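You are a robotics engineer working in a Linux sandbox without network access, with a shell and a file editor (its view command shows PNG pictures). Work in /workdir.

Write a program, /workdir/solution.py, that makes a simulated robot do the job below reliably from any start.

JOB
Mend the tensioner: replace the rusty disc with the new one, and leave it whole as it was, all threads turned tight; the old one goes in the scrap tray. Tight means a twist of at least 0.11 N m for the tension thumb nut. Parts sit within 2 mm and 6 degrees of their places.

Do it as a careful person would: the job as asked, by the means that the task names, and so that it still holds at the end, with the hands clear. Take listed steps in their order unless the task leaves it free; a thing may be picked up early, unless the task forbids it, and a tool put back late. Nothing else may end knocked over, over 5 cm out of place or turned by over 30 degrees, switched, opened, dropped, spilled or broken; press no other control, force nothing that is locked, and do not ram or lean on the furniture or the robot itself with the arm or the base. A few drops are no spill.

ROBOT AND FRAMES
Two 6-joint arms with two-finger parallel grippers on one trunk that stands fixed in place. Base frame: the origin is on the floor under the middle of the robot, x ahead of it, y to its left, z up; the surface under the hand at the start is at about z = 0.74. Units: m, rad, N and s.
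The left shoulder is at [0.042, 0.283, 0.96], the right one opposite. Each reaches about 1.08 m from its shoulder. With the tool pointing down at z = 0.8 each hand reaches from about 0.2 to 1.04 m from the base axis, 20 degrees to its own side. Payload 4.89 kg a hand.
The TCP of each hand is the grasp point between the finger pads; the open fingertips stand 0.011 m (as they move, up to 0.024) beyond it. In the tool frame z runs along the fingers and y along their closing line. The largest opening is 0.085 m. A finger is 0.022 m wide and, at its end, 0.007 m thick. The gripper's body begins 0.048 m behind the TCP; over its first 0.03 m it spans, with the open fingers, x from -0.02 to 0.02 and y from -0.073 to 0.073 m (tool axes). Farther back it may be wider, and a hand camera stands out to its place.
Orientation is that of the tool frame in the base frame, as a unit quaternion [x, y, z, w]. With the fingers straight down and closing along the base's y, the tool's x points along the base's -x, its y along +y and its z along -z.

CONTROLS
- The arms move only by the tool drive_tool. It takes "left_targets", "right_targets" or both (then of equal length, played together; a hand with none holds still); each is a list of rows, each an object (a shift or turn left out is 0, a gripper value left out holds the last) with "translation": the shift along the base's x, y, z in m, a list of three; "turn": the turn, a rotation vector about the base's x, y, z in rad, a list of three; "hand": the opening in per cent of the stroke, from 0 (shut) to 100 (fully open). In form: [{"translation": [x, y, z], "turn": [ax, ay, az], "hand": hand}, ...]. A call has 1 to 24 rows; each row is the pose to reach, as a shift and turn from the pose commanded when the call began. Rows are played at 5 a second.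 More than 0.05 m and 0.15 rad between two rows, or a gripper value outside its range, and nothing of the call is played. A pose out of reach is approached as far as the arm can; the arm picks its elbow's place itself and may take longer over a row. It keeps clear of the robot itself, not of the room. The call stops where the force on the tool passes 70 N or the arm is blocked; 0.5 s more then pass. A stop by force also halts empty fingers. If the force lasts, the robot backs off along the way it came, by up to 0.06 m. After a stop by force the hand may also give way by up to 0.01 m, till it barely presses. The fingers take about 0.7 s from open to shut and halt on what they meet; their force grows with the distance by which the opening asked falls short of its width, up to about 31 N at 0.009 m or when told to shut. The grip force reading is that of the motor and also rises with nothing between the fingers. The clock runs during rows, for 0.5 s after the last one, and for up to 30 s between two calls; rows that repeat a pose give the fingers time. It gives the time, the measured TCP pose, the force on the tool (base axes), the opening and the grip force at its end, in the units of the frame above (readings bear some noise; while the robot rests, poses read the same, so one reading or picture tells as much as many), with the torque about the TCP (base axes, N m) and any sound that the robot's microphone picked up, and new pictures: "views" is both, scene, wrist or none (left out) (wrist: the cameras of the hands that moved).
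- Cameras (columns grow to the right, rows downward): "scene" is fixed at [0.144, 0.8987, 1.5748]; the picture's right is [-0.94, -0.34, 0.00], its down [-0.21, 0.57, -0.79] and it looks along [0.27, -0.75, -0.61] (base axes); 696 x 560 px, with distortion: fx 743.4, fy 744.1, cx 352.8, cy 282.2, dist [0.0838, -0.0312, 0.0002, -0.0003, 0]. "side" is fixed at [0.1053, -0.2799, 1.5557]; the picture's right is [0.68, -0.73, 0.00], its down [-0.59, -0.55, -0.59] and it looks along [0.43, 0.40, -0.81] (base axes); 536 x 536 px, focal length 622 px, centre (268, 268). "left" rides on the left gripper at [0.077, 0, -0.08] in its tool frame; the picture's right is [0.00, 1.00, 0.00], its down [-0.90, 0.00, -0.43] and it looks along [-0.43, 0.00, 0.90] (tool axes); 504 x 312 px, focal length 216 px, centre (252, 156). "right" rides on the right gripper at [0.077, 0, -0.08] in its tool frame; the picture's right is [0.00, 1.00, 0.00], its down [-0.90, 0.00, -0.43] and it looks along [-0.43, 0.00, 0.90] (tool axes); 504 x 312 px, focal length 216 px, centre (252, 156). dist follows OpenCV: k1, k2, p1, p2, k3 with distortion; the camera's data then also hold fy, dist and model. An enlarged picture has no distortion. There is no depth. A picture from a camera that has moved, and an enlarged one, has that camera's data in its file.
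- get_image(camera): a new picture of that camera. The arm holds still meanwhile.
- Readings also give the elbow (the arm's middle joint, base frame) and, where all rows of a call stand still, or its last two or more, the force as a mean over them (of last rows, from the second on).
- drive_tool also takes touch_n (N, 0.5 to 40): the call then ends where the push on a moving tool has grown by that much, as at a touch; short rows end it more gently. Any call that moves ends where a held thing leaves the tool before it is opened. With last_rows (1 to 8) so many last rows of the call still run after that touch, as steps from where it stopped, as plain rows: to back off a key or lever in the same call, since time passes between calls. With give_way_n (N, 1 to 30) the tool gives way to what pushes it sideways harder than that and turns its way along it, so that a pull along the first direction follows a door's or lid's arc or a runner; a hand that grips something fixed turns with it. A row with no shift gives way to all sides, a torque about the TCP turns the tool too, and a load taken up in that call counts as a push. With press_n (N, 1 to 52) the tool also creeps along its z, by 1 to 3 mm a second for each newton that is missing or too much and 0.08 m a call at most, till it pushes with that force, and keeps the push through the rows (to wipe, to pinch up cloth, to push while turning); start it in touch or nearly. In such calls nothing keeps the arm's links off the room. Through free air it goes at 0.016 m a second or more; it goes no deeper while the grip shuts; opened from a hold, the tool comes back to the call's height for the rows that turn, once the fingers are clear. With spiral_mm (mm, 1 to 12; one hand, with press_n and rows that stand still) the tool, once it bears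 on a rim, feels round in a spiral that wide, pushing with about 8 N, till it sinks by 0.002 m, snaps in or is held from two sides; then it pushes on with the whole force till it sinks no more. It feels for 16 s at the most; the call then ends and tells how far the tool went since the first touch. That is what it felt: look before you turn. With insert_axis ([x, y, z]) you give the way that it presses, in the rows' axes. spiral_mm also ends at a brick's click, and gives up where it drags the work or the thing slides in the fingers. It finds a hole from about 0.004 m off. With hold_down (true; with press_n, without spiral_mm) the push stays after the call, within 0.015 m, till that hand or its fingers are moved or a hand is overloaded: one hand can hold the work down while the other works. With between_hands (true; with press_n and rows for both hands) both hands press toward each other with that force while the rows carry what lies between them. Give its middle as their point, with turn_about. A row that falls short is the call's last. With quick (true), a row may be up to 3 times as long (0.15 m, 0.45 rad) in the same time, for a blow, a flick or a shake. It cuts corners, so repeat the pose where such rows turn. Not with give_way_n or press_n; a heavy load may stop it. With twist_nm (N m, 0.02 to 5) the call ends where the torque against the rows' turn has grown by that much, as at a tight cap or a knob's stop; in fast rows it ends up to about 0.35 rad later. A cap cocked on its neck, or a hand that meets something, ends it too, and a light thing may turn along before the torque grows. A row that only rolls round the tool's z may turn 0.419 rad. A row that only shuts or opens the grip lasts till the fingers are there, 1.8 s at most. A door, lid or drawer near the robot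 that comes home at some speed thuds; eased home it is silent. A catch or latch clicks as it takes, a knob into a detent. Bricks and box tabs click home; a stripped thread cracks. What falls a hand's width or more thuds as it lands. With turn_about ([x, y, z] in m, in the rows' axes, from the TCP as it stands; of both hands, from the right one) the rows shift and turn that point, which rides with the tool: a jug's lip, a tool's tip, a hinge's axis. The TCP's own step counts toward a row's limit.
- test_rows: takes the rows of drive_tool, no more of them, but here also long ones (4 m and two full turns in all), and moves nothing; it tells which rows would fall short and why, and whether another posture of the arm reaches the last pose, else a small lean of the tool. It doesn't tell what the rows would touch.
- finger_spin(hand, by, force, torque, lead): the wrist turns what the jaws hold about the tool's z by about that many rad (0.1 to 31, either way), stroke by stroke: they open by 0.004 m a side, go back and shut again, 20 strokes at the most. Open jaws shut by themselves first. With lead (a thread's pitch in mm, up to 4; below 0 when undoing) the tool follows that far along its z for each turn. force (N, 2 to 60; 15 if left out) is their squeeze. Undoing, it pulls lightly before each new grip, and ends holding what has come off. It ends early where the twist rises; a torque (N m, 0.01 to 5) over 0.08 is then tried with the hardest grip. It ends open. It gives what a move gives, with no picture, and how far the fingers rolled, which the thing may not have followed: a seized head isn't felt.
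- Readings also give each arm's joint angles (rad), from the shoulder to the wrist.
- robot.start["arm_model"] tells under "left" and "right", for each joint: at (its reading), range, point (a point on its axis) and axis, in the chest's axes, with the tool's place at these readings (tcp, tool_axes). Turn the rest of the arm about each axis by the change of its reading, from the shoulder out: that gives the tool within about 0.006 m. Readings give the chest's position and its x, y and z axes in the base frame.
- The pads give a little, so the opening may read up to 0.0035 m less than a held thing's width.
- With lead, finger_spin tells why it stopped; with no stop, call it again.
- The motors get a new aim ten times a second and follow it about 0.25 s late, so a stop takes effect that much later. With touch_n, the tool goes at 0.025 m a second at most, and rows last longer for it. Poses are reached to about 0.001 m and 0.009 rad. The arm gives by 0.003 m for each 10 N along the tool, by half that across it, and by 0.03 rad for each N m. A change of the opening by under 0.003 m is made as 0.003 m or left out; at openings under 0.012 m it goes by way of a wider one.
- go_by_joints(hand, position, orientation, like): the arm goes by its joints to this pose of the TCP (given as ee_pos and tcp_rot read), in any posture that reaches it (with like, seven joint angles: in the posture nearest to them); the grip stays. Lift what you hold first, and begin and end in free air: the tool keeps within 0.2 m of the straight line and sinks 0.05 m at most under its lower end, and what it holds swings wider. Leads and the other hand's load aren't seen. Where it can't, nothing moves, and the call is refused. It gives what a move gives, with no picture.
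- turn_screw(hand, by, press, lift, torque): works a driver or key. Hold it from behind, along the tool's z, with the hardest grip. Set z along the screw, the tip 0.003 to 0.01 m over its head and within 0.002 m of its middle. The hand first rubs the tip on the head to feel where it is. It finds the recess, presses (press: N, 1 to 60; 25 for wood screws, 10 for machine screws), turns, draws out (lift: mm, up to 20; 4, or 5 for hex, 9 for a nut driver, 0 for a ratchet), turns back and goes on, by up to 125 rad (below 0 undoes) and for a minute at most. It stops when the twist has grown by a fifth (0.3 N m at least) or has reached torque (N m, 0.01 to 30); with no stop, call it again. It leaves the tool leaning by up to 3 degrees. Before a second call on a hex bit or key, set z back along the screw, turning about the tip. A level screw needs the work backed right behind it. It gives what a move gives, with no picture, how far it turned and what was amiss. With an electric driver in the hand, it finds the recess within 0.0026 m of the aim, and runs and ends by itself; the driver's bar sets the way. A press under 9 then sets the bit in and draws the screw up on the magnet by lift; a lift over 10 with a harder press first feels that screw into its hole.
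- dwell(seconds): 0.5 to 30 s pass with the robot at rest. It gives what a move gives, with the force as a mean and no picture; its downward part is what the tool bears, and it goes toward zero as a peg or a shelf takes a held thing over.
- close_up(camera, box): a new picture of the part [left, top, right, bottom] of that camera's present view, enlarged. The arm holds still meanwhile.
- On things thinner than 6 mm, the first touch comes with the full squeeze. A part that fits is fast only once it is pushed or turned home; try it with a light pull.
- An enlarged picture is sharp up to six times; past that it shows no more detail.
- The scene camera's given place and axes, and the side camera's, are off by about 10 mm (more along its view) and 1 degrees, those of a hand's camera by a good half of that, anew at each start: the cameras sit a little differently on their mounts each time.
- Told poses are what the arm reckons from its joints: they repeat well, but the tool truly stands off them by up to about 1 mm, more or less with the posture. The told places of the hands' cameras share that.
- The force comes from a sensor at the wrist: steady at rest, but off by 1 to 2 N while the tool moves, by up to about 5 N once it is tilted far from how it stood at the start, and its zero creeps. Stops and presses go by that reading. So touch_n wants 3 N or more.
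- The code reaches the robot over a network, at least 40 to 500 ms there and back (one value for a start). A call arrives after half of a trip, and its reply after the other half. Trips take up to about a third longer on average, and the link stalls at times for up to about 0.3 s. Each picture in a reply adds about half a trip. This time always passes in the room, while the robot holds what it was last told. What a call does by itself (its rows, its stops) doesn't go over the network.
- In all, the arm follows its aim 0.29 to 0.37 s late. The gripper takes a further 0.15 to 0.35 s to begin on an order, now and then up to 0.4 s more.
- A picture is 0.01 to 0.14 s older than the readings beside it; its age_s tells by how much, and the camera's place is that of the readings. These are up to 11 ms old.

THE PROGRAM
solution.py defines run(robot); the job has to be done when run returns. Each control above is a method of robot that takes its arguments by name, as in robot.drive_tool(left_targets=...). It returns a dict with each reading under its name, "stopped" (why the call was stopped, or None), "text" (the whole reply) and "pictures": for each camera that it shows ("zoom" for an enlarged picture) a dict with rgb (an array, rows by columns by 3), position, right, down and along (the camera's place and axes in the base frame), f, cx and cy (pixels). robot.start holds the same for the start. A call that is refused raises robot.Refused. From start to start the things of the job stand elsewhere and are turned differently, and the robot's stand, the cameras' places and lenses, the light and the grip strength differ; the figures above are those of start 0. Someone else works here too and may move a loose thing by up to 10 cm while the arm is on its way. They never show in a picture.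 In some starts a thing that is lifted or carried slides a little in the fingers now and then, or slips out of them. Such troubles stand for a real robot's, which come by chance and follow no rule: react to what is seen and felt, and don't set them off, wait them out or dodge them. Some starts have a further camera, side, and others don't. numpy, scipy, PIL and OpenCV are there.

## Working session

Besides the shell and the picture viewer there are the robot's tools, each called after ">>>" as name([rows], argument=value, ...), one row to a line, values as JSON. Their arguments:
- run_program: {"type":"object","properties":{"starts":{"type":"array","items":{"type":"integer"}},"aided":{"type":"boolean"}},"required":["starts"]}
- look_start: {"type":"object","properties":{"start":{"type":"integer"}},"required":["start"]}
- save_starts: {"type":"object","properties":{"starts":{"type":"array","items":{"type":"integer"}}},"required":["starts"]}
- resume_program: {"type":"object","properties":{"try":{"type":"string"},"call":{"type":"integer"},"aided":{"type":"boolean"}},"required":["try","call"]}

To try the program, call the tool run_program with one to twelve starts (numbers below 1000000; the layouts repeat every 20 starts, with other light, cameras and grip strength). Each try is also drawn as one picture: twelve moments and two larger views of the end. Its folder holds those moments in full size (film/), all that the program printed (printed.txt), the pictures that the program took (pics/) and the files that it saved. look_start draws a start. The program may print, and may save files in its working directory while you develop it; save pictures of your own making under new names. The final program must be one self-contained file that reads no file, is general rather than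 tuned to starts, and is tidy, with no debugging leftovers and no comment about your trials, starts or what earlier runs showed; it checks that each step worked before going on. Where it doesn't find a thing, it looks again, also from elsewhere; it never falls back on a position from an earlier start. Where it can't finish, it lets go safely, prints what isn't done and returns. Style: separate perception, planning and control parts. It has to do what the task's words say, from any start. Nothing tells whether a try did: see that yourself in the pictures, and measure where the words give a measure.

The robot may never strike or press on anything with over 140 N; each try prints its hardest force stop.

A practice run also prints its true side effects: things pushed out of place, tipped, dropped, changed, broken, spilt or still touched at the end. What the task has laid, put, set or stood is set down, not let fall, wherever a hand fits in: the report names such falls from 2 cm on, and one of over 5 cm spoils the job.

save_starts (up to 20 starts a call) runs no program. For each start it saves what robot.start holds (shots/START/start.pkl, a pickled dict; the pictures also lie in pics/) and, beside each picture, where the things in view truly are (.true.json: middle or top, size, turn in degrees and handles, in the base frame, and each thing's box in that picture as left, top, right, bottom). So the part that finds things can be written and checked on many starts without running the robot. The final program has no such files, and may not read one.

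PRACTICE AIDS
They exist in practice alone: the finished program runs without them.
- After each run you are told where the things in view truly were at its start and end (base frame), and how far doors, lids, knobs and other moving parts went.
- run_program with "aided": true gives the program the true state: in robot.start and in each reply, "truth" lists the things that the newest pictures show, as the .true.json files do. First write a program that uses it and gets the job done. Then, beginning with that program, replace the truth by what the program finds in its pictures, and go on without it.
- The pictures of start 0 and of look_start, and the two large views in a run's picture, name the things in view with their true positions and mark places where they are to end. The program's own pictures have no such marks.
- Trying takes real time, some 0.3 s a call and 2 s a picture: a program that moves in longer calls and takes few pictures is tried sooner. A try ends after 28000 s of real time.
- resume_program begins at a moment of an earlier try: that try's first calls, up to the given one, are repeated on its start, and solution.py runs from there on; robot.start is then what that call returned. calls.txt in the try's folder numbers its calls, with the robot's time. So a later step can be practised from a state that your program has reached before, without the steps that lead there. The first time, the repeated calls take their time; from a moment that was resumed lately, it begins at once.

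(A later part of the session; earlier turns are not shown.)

View /workdir/runs/029_start202/film.png

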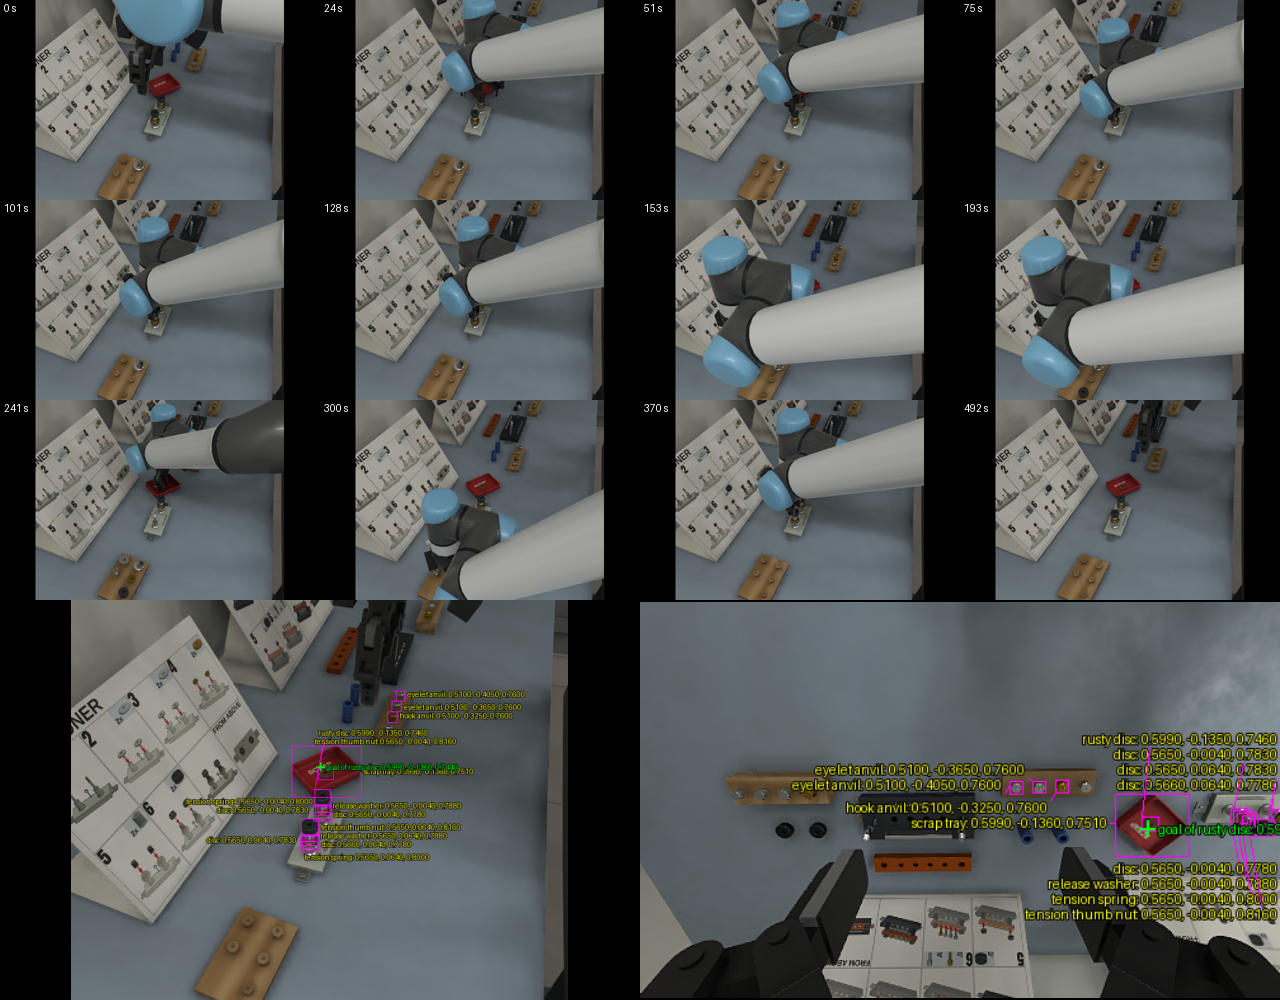

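>>> run_program(starts=[212,213,214,215,216,217,218,219])

```text
start 212: the program ran to its end; ended at 466 s after 255 calls; force stops 0; side effects: none; picture: runs/030_start212/film.png
truly, at the start (base frame, m): disc middle [0.418, 0.114, 0.764], turned -92.0 degrees; disc middle [0.565, 0.064, 0.783], turned -90.0 degrees; release washer middle [0.565, 0.064, 0.788], turned -90.0 degrees; tension spring middle [0.565, 0.064, 0.8], turned -90.0 degrees; disc middle [0.565, -0.004, 0.778], turned -90.0 degrees; disc middle [0.565, -0.004, 0.783], turned -90.0 degrees; release washer middle [0.565, -0.004, 0.788], turned -90.0 degrees; tension spring middle [0.565, -0.004, 0.8], turned -90.0 degrees; tension thumb nut middle [0.565, 0.064, 0.816], turned -90.0 degrees; tension thumb nut middle [0.565, -0.004, 0.816], turned -90.0 degrees; rusty disc middle [0.565, 0.064, 0.778], turned -90.0 degrees; scrap tray top [0.533, -0.125, 0.744], turned -114.0 degrees; leaflet middle [0.793, 0.103, 0.873], turned -102.0 degrees; eyelet anvil middle [0.51, -0.285, 0.76], turned -90.0 degrees; scrap tray middle [0.533, -0.125, 0.751], turned -114.0 degrees; hook anvil middle [0.51, -0.325, 0.76], turned -90.0 degrees
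truly, at the end (base frame, m): disc middle [0.564, 0.064, 0.778], turned -136.0 degrees; disc middle [0.565, 0.064, 0.783], turned -90.0 degrees; release washer middle [0.565, 0.064, 0.788], turned -88.0 degrees; tension spring middle [0.565, 0.064, 0.8], turned -90.0 degrees; disc middle [0.565, -0.004, 0.778], turned -90.0 degrees; disc middle [0.565, -0.004, 0.783], turned -90.0 degrees; release washer middle [0.565, -0.004, 0.788], turned -90.0 degrees; tension spring middle [0.565, -0.004, 0.8], turned -90.0 degrees; tension thumb nut middle [0.565, 0.064, 0.816], turned 2.0 degrees; tension thumb nut middle [0.565, -0.004, 0.816], turned -90.0 degrees; rusty disc middle [0.534, -0.125, 0.746], turned -90.0 degrees; scrap tray top [0.533, -0.125, 0.744], turned -114.0 degrees; peg block middle [0.443, 0.158, 0.755], turned -92.0 degrees; eyelet anvil middle [0.51, -0.405, 0.76], turned -90.0 degrees; scrap tray middle [0.533, -0.125, 0.751], turned -114.0 degrees; eyelet anvil middle [0.51, -0.365, 0.76], turned -90.0 degrees
The tensioner is mended and the rusty disc lies in the scrap tray.

start 213: the program ran to its end; ended at 474 s after 254 calls; force stops 0; side effects: none; picture: runs/030_start213/film.png
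truly, at the start (base frame, m): disc middle [0.677, 0.209, 0.764], turned -82.0 degrees; disc middle [0.615, 0.114, 0.783], turned -90.0 degrees; release washer middle [0.615, 0.114, 0.788], turned -90.0 degrees; tension spring middle [0.615, 0.114, 0.8], turned -90.0 degrees; disc middle [0.615, 0.046, 0.778], turned -90.0 degrees; disc middle [0.615, 0.046, 0.783], turned -90.0 degrees; release washer middle [0.615, 0.046, 0.788], turned -90.0 degrees; tension spring middle [0.615, 0.046, 0.8], turned -90.0 degrees; tension thumb nut middle [0.615, 0.114, 0.816], turned -90.0 degrees; tension thumb nut middle [0.615, 0.046, 0.816], turned -90.0 degrees; rusty disc middle [0.615, 0.114, 0.778], turned -90.0 degrees; scrap tray top [0.539, -0.092, 0.744], turned -103.0 degrees; eyelet anvil middle [0.56, -0.235, 0.76], turned -90.0 degrees; hook anvil middle [0.56, -0.275, 0.76], turned -90.0 degrees; peg block middle [0.694, 0.257, 0.755], turned -82.0 degrees; scrap tray middle [0.539, -0.092, 0.751], turned -103.0 degrees
truly, at the end (base frame, m): disc middle [0.615, 0.113, 0.778], turned -36.0 degrees; disc middle [0.615, 0.113, 0.783], turned -89.0 degrees; release washer middle [0.615, 0.113, 0.788], turned -89.0 degrees; tension spring middle [0.615, 0.113, 0.8], turned -90.0 degrees; disc middle [0.615, 0.046, 0.778], turned -90.0 degrees; disc middle [0.615, 0.046, 0.783], turned -90.0 degrees; release washer middle [0.615, 0.046, 0.788], turned -90.0 degrees; tension spring middle [0.615, 0.046, 0.8], turned -90.0 degrees; tension thumb nut middle [0.615, 0.114, 0.816], turned 6.0 degrees; tension thumb nut middle [0.615, 0.046, 0.816], turned -90.0 degrees; rusty disc middle [0.54, -0.093, 0.746], turned -89.0 degrees; scrap tray top [0.539, -0.092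, 0.744], turned -103.0 degrees; scrap tray middle [0.539, -0.092, 0.751], turned -103.0 degrees; eyelet anvil middle [0.56, -0.355, 0.76], turned -90.0 degrees; hook punch middle [0.56, -0.705, 0.768], turned -90.0 degrees; eyelet anvil middle [0.56, -0.315, 0.76], turned -90.0 degrees
The tensioner is mended and the rusty disc lies in the scrap tray.

start 214: the program ran to its end; ended at 504 s after 254 calls; force stops 0; side effects: none; picture: runs/030_start214/film.png
truly, at the start (base frame, m): disc middle [0.43, 0.176, 0.764], turned -116.0 degrees; disc middle [0.565, 0.064, 0.783], turned -90.0 degrees; release washer middle [0.565, 0.064, 0.788], turned -90.0 degrees; tension spring middle [0.565, 0.064, 0.8], turned -90.0 degrees; disc middle [0.565, -0.004, 0.778], turned -90.0 degrees; disc middle [0.565, -0.004, 0.783], turned -90.0 degrees; release washer middle [0.565, -0.004, 0.788], turned -90.0 degrees; tension spring middle [0.565, -0.004, 0.8], turned -90.0 degrees; tension thumb nut middle [0.565, 0.064, 0.816], turned -90.0 degrees; tension thumb nut middle [0.565, -0.004, 0.816], turned -90.0 degrees; rusty disc middle [0.565, 0.064, 0.778], turned -90.0 degrees; scrap tray top [0.445, -0.099, 0.744], turned -82.0 degrees; peg block middle [0.471, 0.206, 0.755], turned -116.0 degrees; eyelet anvil middle [0.51, -0.285, 0.76], turned -90.0 degrees; scrap tray middle [0.445, -0.099, 0.751], turned -82.0 degrees; die spring middle [0.605, -0.315, 0.762], turned -90.0 degrees
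truly, at the end (base frame, m): disc middle [0.565, 0.064, 0.778], turned -136.0 degrees; disc middle [0.565, 0.063, 0.783], turned -90.0 degrees; release washer middle [0.565, 0.063, 0.788], turned -90.0 degrees; tension spring middle [0.565, 0.063, 0.8], turned -90.0 degrees; disc middle [0.565, -0.004, 0.778], turned -90.0 degrees; disc middle [0.565, -0.004, 0.783], turned -90.0 degrees; release washer middle [0.565, -0.004, 0.788], turned -90.0 degrees; tension spring middle [0.565, -0.004, 0.8], turned -90.0 degrees; tension thumb nut middle [0.565, 0.064, 0.816], turned 7.0 degrees; tension thumb nut middle [0.565, -0.004, 0.816], turned -90.0 degrees; rusty disc middle [0.446, -0.099, 0.746], turned -90.0 degrees; scrap tray top [0.445, -0.099, 0.744], turned -82.0 degrees; scrap tray middle [0.445, -0.099, 0.751], turned -82.0 degrees; peg block middle [0.471, 0.206, 0.755], turned -116.0 degrees; eyelet anvil middle [0.51, -0.405, 0.76], turned -90.0 degrees; eyelet anvil middle [0.51, -0.365, 0.76], turned -90.0 degrees
The tensioner is mended and the rusty disc lies in the scrap tray.

start 215: the program ran to its end; ended at 468 s after 254 calls; force stops 0; side effects: none; picture: runs/030_start215/film.png
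truly, at the start (base frame, m): disc middle [0.741, 0.25, 0.764], turned -91.0 degrees; disc middle [0.665, 0.164, 0.783], turned -90.0 degrees; release washer middle [0.665, 0.164, 0.788], turned -90.0 degrees; tension spring middle [0.665, 0.164, 0.8], turned -90.0 degrees; disc middle [0.665, 0.096, 0.778], turned -90.0 degrees; disc middle [0.665, 0.096, 0.783], turned -90.0 degrees; release washer middle [0.665, 0.096, 0.788], turned -90.0 degrees; tension spring middle [0.665, 0.096, 0.8], turned -90.0 degrees; tension thumb nut middle [0.665, 0.164, 0.816], turned -90.0 degrees; tension thumb nut middle [0.665, 0.096, 0.816], turned -90.0 degrees; rusty disc middle [0.665, 0.164, 0.778], turned -90.0 degrees; scrap tray top [0.733, 0.02, 0.744], turned 76.0 degrees; eyelet anvil middle [0.61, -0.185, 0.76], turned -90.0 degrees; hook anvil middle [0.61, -0.225, 0.76], turned -90.0 degrees; peg block middle [0.765, 0.295, 0.755], turned -91.0 degrees; eyelet anvil middle [0.61, -0.265, 0.76], turned -90.0 degrees
truly, at the end (base frame, m): disc middle [0.664, 0.164, 0.778], turned -135.0 degrees; disc middle [0.665, 0.163, 0.783], turned -89.0 degrees; release washer middle [0.664, 0.164, 0.788], turned -89.0 degrees; tension spring middle [0.664, 0.164, 0.8], turned -90.0 degrees; disc middle [0.665, 0.096, 0.778], turned -90.0 degrees; disc middle [0.665, 0.096, 0.783], turned -90.0 degrees; release washer middle [0.665, 0.096, 0.788], turned -90.0 degrees; tension spring middle [0.665, 0.096, 0.8], turned -90.0 degrees; tension thumb nut middle [0.665, 0.164, 0.816], turned 18.0 degrees; tension thumb nut middle [0.665, 0.096, 0.816], turned -90.0 degrees; rusty disc middle [0.733, 0.02, 0.746], turned -90.0 degrees; scrap tray top [0.733, 0.02, 0.744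], turned 76.0 degrees; hook punch middle [0.61, -0.655, 0.768], turned -90.0 degrees; eyelet anvil middle [0.61, -0.185, 0.76], turned -90.0 degrees; scrap tray middle [0.733, 0.02, 0.751], turned 76.0 degrees; eyelet punch middle [0.61, -0.695, 0.768], turned -90.0 degrees
The tensioner is mended and the rusty disc lies in the scrap tray.

start 216: the program ran to its end; ended at 476 s after 254 calls; force stops 0; side effects: none; picture: runs/030_start216/film.png
truly, at the start (base frame, m): disc middle [0.441, 0.194, 0.764], turned -52.0 degrees; disc middle [0.565, 0.114, 0.783], turned -90.0 degrees; release washer middle [0.565, 0.114, 0.788], turned -90.0 degrees; tension spring middle [0.565, 0.114, 0.8], turned -90.0 degrees; disc middle [0.565, 0.046, 0.778], turned -90.0 degrees; disc middle [0.565, 0.046, 0.783], turned -90.0 degrees; release washer middle [0.565, 0.046, 0.788], turned -90.0 degrees; tension spring middle [0.565, 0.046, 0.8], turned -90.0 degrees; tension thumb nut middle [0.565, 0.114, 0.816], turned -90.0 degrees; tension thumb nut middle [0.565, 0.046, 0.816], turned -90.0 degrees; rusty disc middle [0.565, 0.114, 0.778], turned -90.0 degrees; scrap tray top [0.509, -0.082, 0.744], turned -104.0 degrees; scrap tray middle [0.509, -0.082, 0.751], turned -104.0 degrees; eyelet anvil middle [0.51, -0.235, 0.76], turned -90.0 degrees; die spring middle [0.605, -0.265, 0.762], turned -90.0 degrees; hook anvil middle [0.51, -0.275, 0.76], turned -90.0 degrees
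truly, at the end (base frame, m): disc middle [0.565, 0.114, 0.778], turned -37.0 degrees; disc middle [0.565, 0.114, 0.783], turned -109.0 degrees; release washer middle [0.565, 0.114, 0.788], turned -91.0 degrees; tension spring middle [0.565, 0.114, 0.8], turned -90.0 degrees; disc middle [0.565, 0.046, 0.778], turned -90.0 degrees; disc middle [0.565, 0.046, 0.783], turned -90.0 degrees; release washer middle [0.565, 0.046, 0.788], turned -90.0 degrees; tension spring middle [0.565, 0.046, 0.8], turned -90.0 degrees; tension thumb nut middle [0.565, 0.114, 0.816], turned 13.0 degrees; tension thumb nut middle [0.565, 0.046, 0.816], turned -90.0 degrees; rusty disc middle [0.51, -0.082, 0.746], turned -90.0 degrees; scrap tray top [0.509, -0.082, 0.744], turned -104.0 degrees; scrap tray middle [0.509, -0.082, 0.751], turned -104.0 degrees; eyelet anvil middle [0.51, -0.355, 0.76], turned -90.0 degrees; peg block middle [0.432, 0.244, 0.755], turned -52.0 degrees; hook punch middle [0.51, -0.705, 0.768], turned -90.0 degrees
The tensioner is mended and the rusty disc lies in the scrap tray.

start 217: the program ran to its end; ended at 475 s after 255 calls; force stops 0; side effects: none; picture: runs/030_start217/film.png
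truly, at the start (base frame, m): disc middle [0.448, 0.11, 0.764], turned -101.0 degrees; disc middle [0.615, 0.114, 0.783], turned -90.0 degrees; release washer middle [0.615, 0.114, 0.788], turned -90.0 degrees; tension spring middle [0.615, 0.114, 0.8], turned -90.0 degrees; disc middle [0.615, 0.046, 0.778], turned -90.0 degrees; disc middle [0.615, 0.046, 0.783], turned -90.0 degrees; release washer middle [0.615, 0.046, 0.788], turned -90.0 degrees; tension spring middle [0.615, 0.046, 0.8], turned -90.0 degrees; tension thumb nut middle [0.615, 0.114, 0.816], turned -90.0 degrees; tension thumb nut middle [0.615, 0.046, 0.816], turned -90.0 degrees; rusty disc middle [0.615, 0.114, 0.778], turned -90.0 degrees; scrap tray top [0.593, -0.103, 0.744], turned -85.0 degrees; scrap tray middle [0.593, -0.103, 0.751], turned -85.0 degrees; eyelet anvil middle [0.56, -0.235, 0.76], turned -90.0 degrees; hook anvil middle [0.56, -0.275, 0.76], turned -90.0 degrees; die spring middle [0.655, -0.265, 0.762], turned -90.0 degrees
truly, at the end (base frame, m): disc middle [0.614, 0.114, 0.778], turned -135.0 degrees; disc middle [0.615, 0.114, 0.783], turned -90.0 degrees; release washer middle [0.615, 0.114, 0.788], turned -90.0 degrees; tension spring middle [0.615, 0.114, 0.8], turned -91.0 degrees; disc middle [0.615, 0.046, 0.778], turned -90.0 degrees; disc middle [0.615, 0.046, 0.783], turned -90.0 degrees; release washer middle [0.615, 0.046, 0.788], turned -90.0 degrees; tension spring middle [0.615, 0.046, 0.8], turned -90.0 degrees; tension thumb nut middle [0.615, 0.114, 0.816], turned 11.0 degrees; tension thumb nut middle [0.615, 0.046, 0.816], turned -90.0 degrees; rusty disc middle [0.593, -0.103, 0.746], turned -108.0 degrees; scrap tray top [0.593,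 -0.103, 0.744], turned -85.0 degrees; peg block middle [0.48, 0.15, 0.755], turned -101.0 degrees; scrap tray middle [0.593, -0.103, 0.751], turned -85.0 degrees; eyelet anvil middle [0.56, -0.355, 0.76], turned -90.0 degrees; hook punch middle [0.56, -0.705, 0.768], turned -90.0 degrees
The tensioner is mended and the rusty disc lies in the scrap tray.

start 218: the program ran to its end; ended at 475 s after 254 calls; force stops 0; side effects: none; picture: runs/030_start218/film.png
truly, at the start (base frame, m): disc middle [0.396, 0.163, 0.764], turned -109.0 degrees; disc middle [0.565, 0.064, 0.783], turned -90.0 degrees; release washer middle [0.565, 0.064, 0.788], turned -90.0 degrees; tension spring middle [0.565, 0.064, 0.8], turned -90.0 degrees; disc middle [0.565, -0.004, 0.778], turned -90.0 degrees; disc middle [0.565, -0.004, 0.783], turned -90.0 degrees; release washer middle [0.565, -0.004, 0.788], turned -90.0 degrees; tension spring middle [0.565, -0.004, 0.8], turned -90.0 degrees; tension thumb nut middle [0.565, 0.064, 0.816], turned -90.0 degrees; tension thumb nut middle [0.565, -0.004, 0.816], turned -90.0 degrees; rusty disc middle [0.565, 0.064, 0.778], turned -90.0 degrees; scrap tray top [0.455, -0.132, 0.744], turned -103.0 degrees; die spring middle [0.605, -0.315, 0.762], turned -90.0 degrees; die spring middle [0.605, -0.38, 0.762], turned -90.0 degrees; eyelet anvil middle [0.51, -0.285, 0.76], turned -90.0 degrees; hook anvil middle [0.51, -0.325, 0.76], turned -90.0 degrees
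truly, at the end (base frame, m): disc middle [0.565, 0.064, 0.778], turned -135.0 degrees; disc middle [0.565, 0.064, 0.783], turned -90.0 degrees; release washer middle [0.565, 0.064, 0.788], turned -91.0 degrees; tension spring middle [0.565, 0.064, 0.8], turned -91.0 degrees; disc middle [0.565, -0.004, 0.778], turned -90.0 degrees; disc middle [0.565, -0.004, 0.783], turned -90.0 degrees; release washer middle [0.565, -0.004, 0.788], turned -90.0 degrees; tension spring middle [0.565, -0.004, 0.8], turned -90.0 degrees; tension thumb nut middle [0.565, 0.064, 0.816], turned 8.0 degrees; tension thumb nut middle [0.565, -0.004, 0.816], turned -90.0 degrees; rusty disc middle [0.456, -0.132, 0.746], turned -90.0 degrees; scrap tray top [0.455, -0.132, 0.744], turned -103.0 degrees; peg block middle [0.434, 0.198, 0.755], turned -109.0 degrees; eyelet anvil middle [0.51, -0.405, 0.76], turned -90.0 degrees; eyelet anvil middle [0.51, -0.365, 0.76], turned -90.0 degrees; scrap tray middle [0.455, -0.132, 0.751], turned -103.0 degrees
The tensioner is mended and the rusty disc lies in the scrap tray.

start 219: the program ran to its end; ended at 565 s after 254 calls; force stops 0; side effects: none; picture: runs/030_start219/film.png
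truly, at the start (base frame, m): disc middle [0.459, 0.169, 0.764], turned -122.0 degrees; disc middle [0.565, 0.014, 0.783], turned -90.0 degrees; release washer middle [0.565, 0.014, 0.788], turned -90.0 degrees; tension spring middle [0.565, 0.014, 0.8], turned -90.0 degrees; disc middle [0.565, -0.054, 0.778], turned -90.0 degrees; disc middle [0.565, -0.054, 0.783], turned -90.0 degrees; release washer middle [0.565, -0.054, 0.788], turned -90.0 degrees; tension spring middle [0.565, -0.054, 0.8], turned -90.0 degrees; tension thumb nut middle [0.565, 0.014, 0.816], turned -90.0 degrees; tension thumb nut middle [0.565, -0.054, 0.816], turned -90.0 degrees; rusty disc middle [0.565, 0.014, 0.778], turned -90.0 degrees; scrap tray top [0.65, -0.015, 0.744], turned -86.0 degrees; eyelet anvil middle [0.51, -0.335, 0.76], turned -90.0 degrees; die spring middle [0.605, -0.365, 0.762], turned -90.0 degrees; hook anvil middle [0.51, -0.375, 0.76], turned -90.0 degrees; leaflet middle [0.833, -0.088, 0.873], turned -86.0 degrees
truly, at the end (base frame, m): disc middle [0.566, 0.014, 0.778], turned -136.0 degrees; disc middle [0.565, 0.014, 0.783], turned -89.0 degrees; release washer middle [0.565, 0.014, 0.788], turned -89.0 degrees; tension spring middle [0.565, 0.013, 0.8], turned -91.0 degrees; disc middle [0.565, -0.054, 0.778], turned -90.0 degrees; disc middle [0.565, -0.054, 0.783], turned -90.0 degrees; release washer middle [0.565, -0.054, 0.788], turned -90.0 degrees; tension spring middle [0.565, -0.054, 0.8], turned -90.0 degrees; tension thumb nut middle [0.565, 0.014, 0.816], turned 3.0 degrees; tension thumb nut middle [0.565, -0.054, 0.816], turned -90.0 degrees; rusty disc middle [0.651, -0.015, 0.746], turned -90.0 degrees; scrap tray top [0.65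, -0.015, 0.744], turned -86.0 degrees; eyelet anvil middle [0.51, -0.455, 0.76], turned -90.0 degrees; peg block middle [0.503, 0.194, 0.755], turned -122.0 degrees; eyelet anvil middle [0.51, -0.415, 0.76], turned -90.0 degrees; hook anvil middle [0.51, -0.375, 0.76], turned -90.0 degrees
The tensioner is mended and the rusty disc lies in the scrap tray.
```

```bash
cd /workdir && cmp solution.py runs/029_start200/solution.py && cmp solution.py runs/030_start219/solution.py && echo same && cat runs/029_start*/printed.txt runs/030_start*/printed.txt | sort | uniq -c
```

```text
same
     20 The tensioner is mended and the rusty disc lies in the scrap tray.
```

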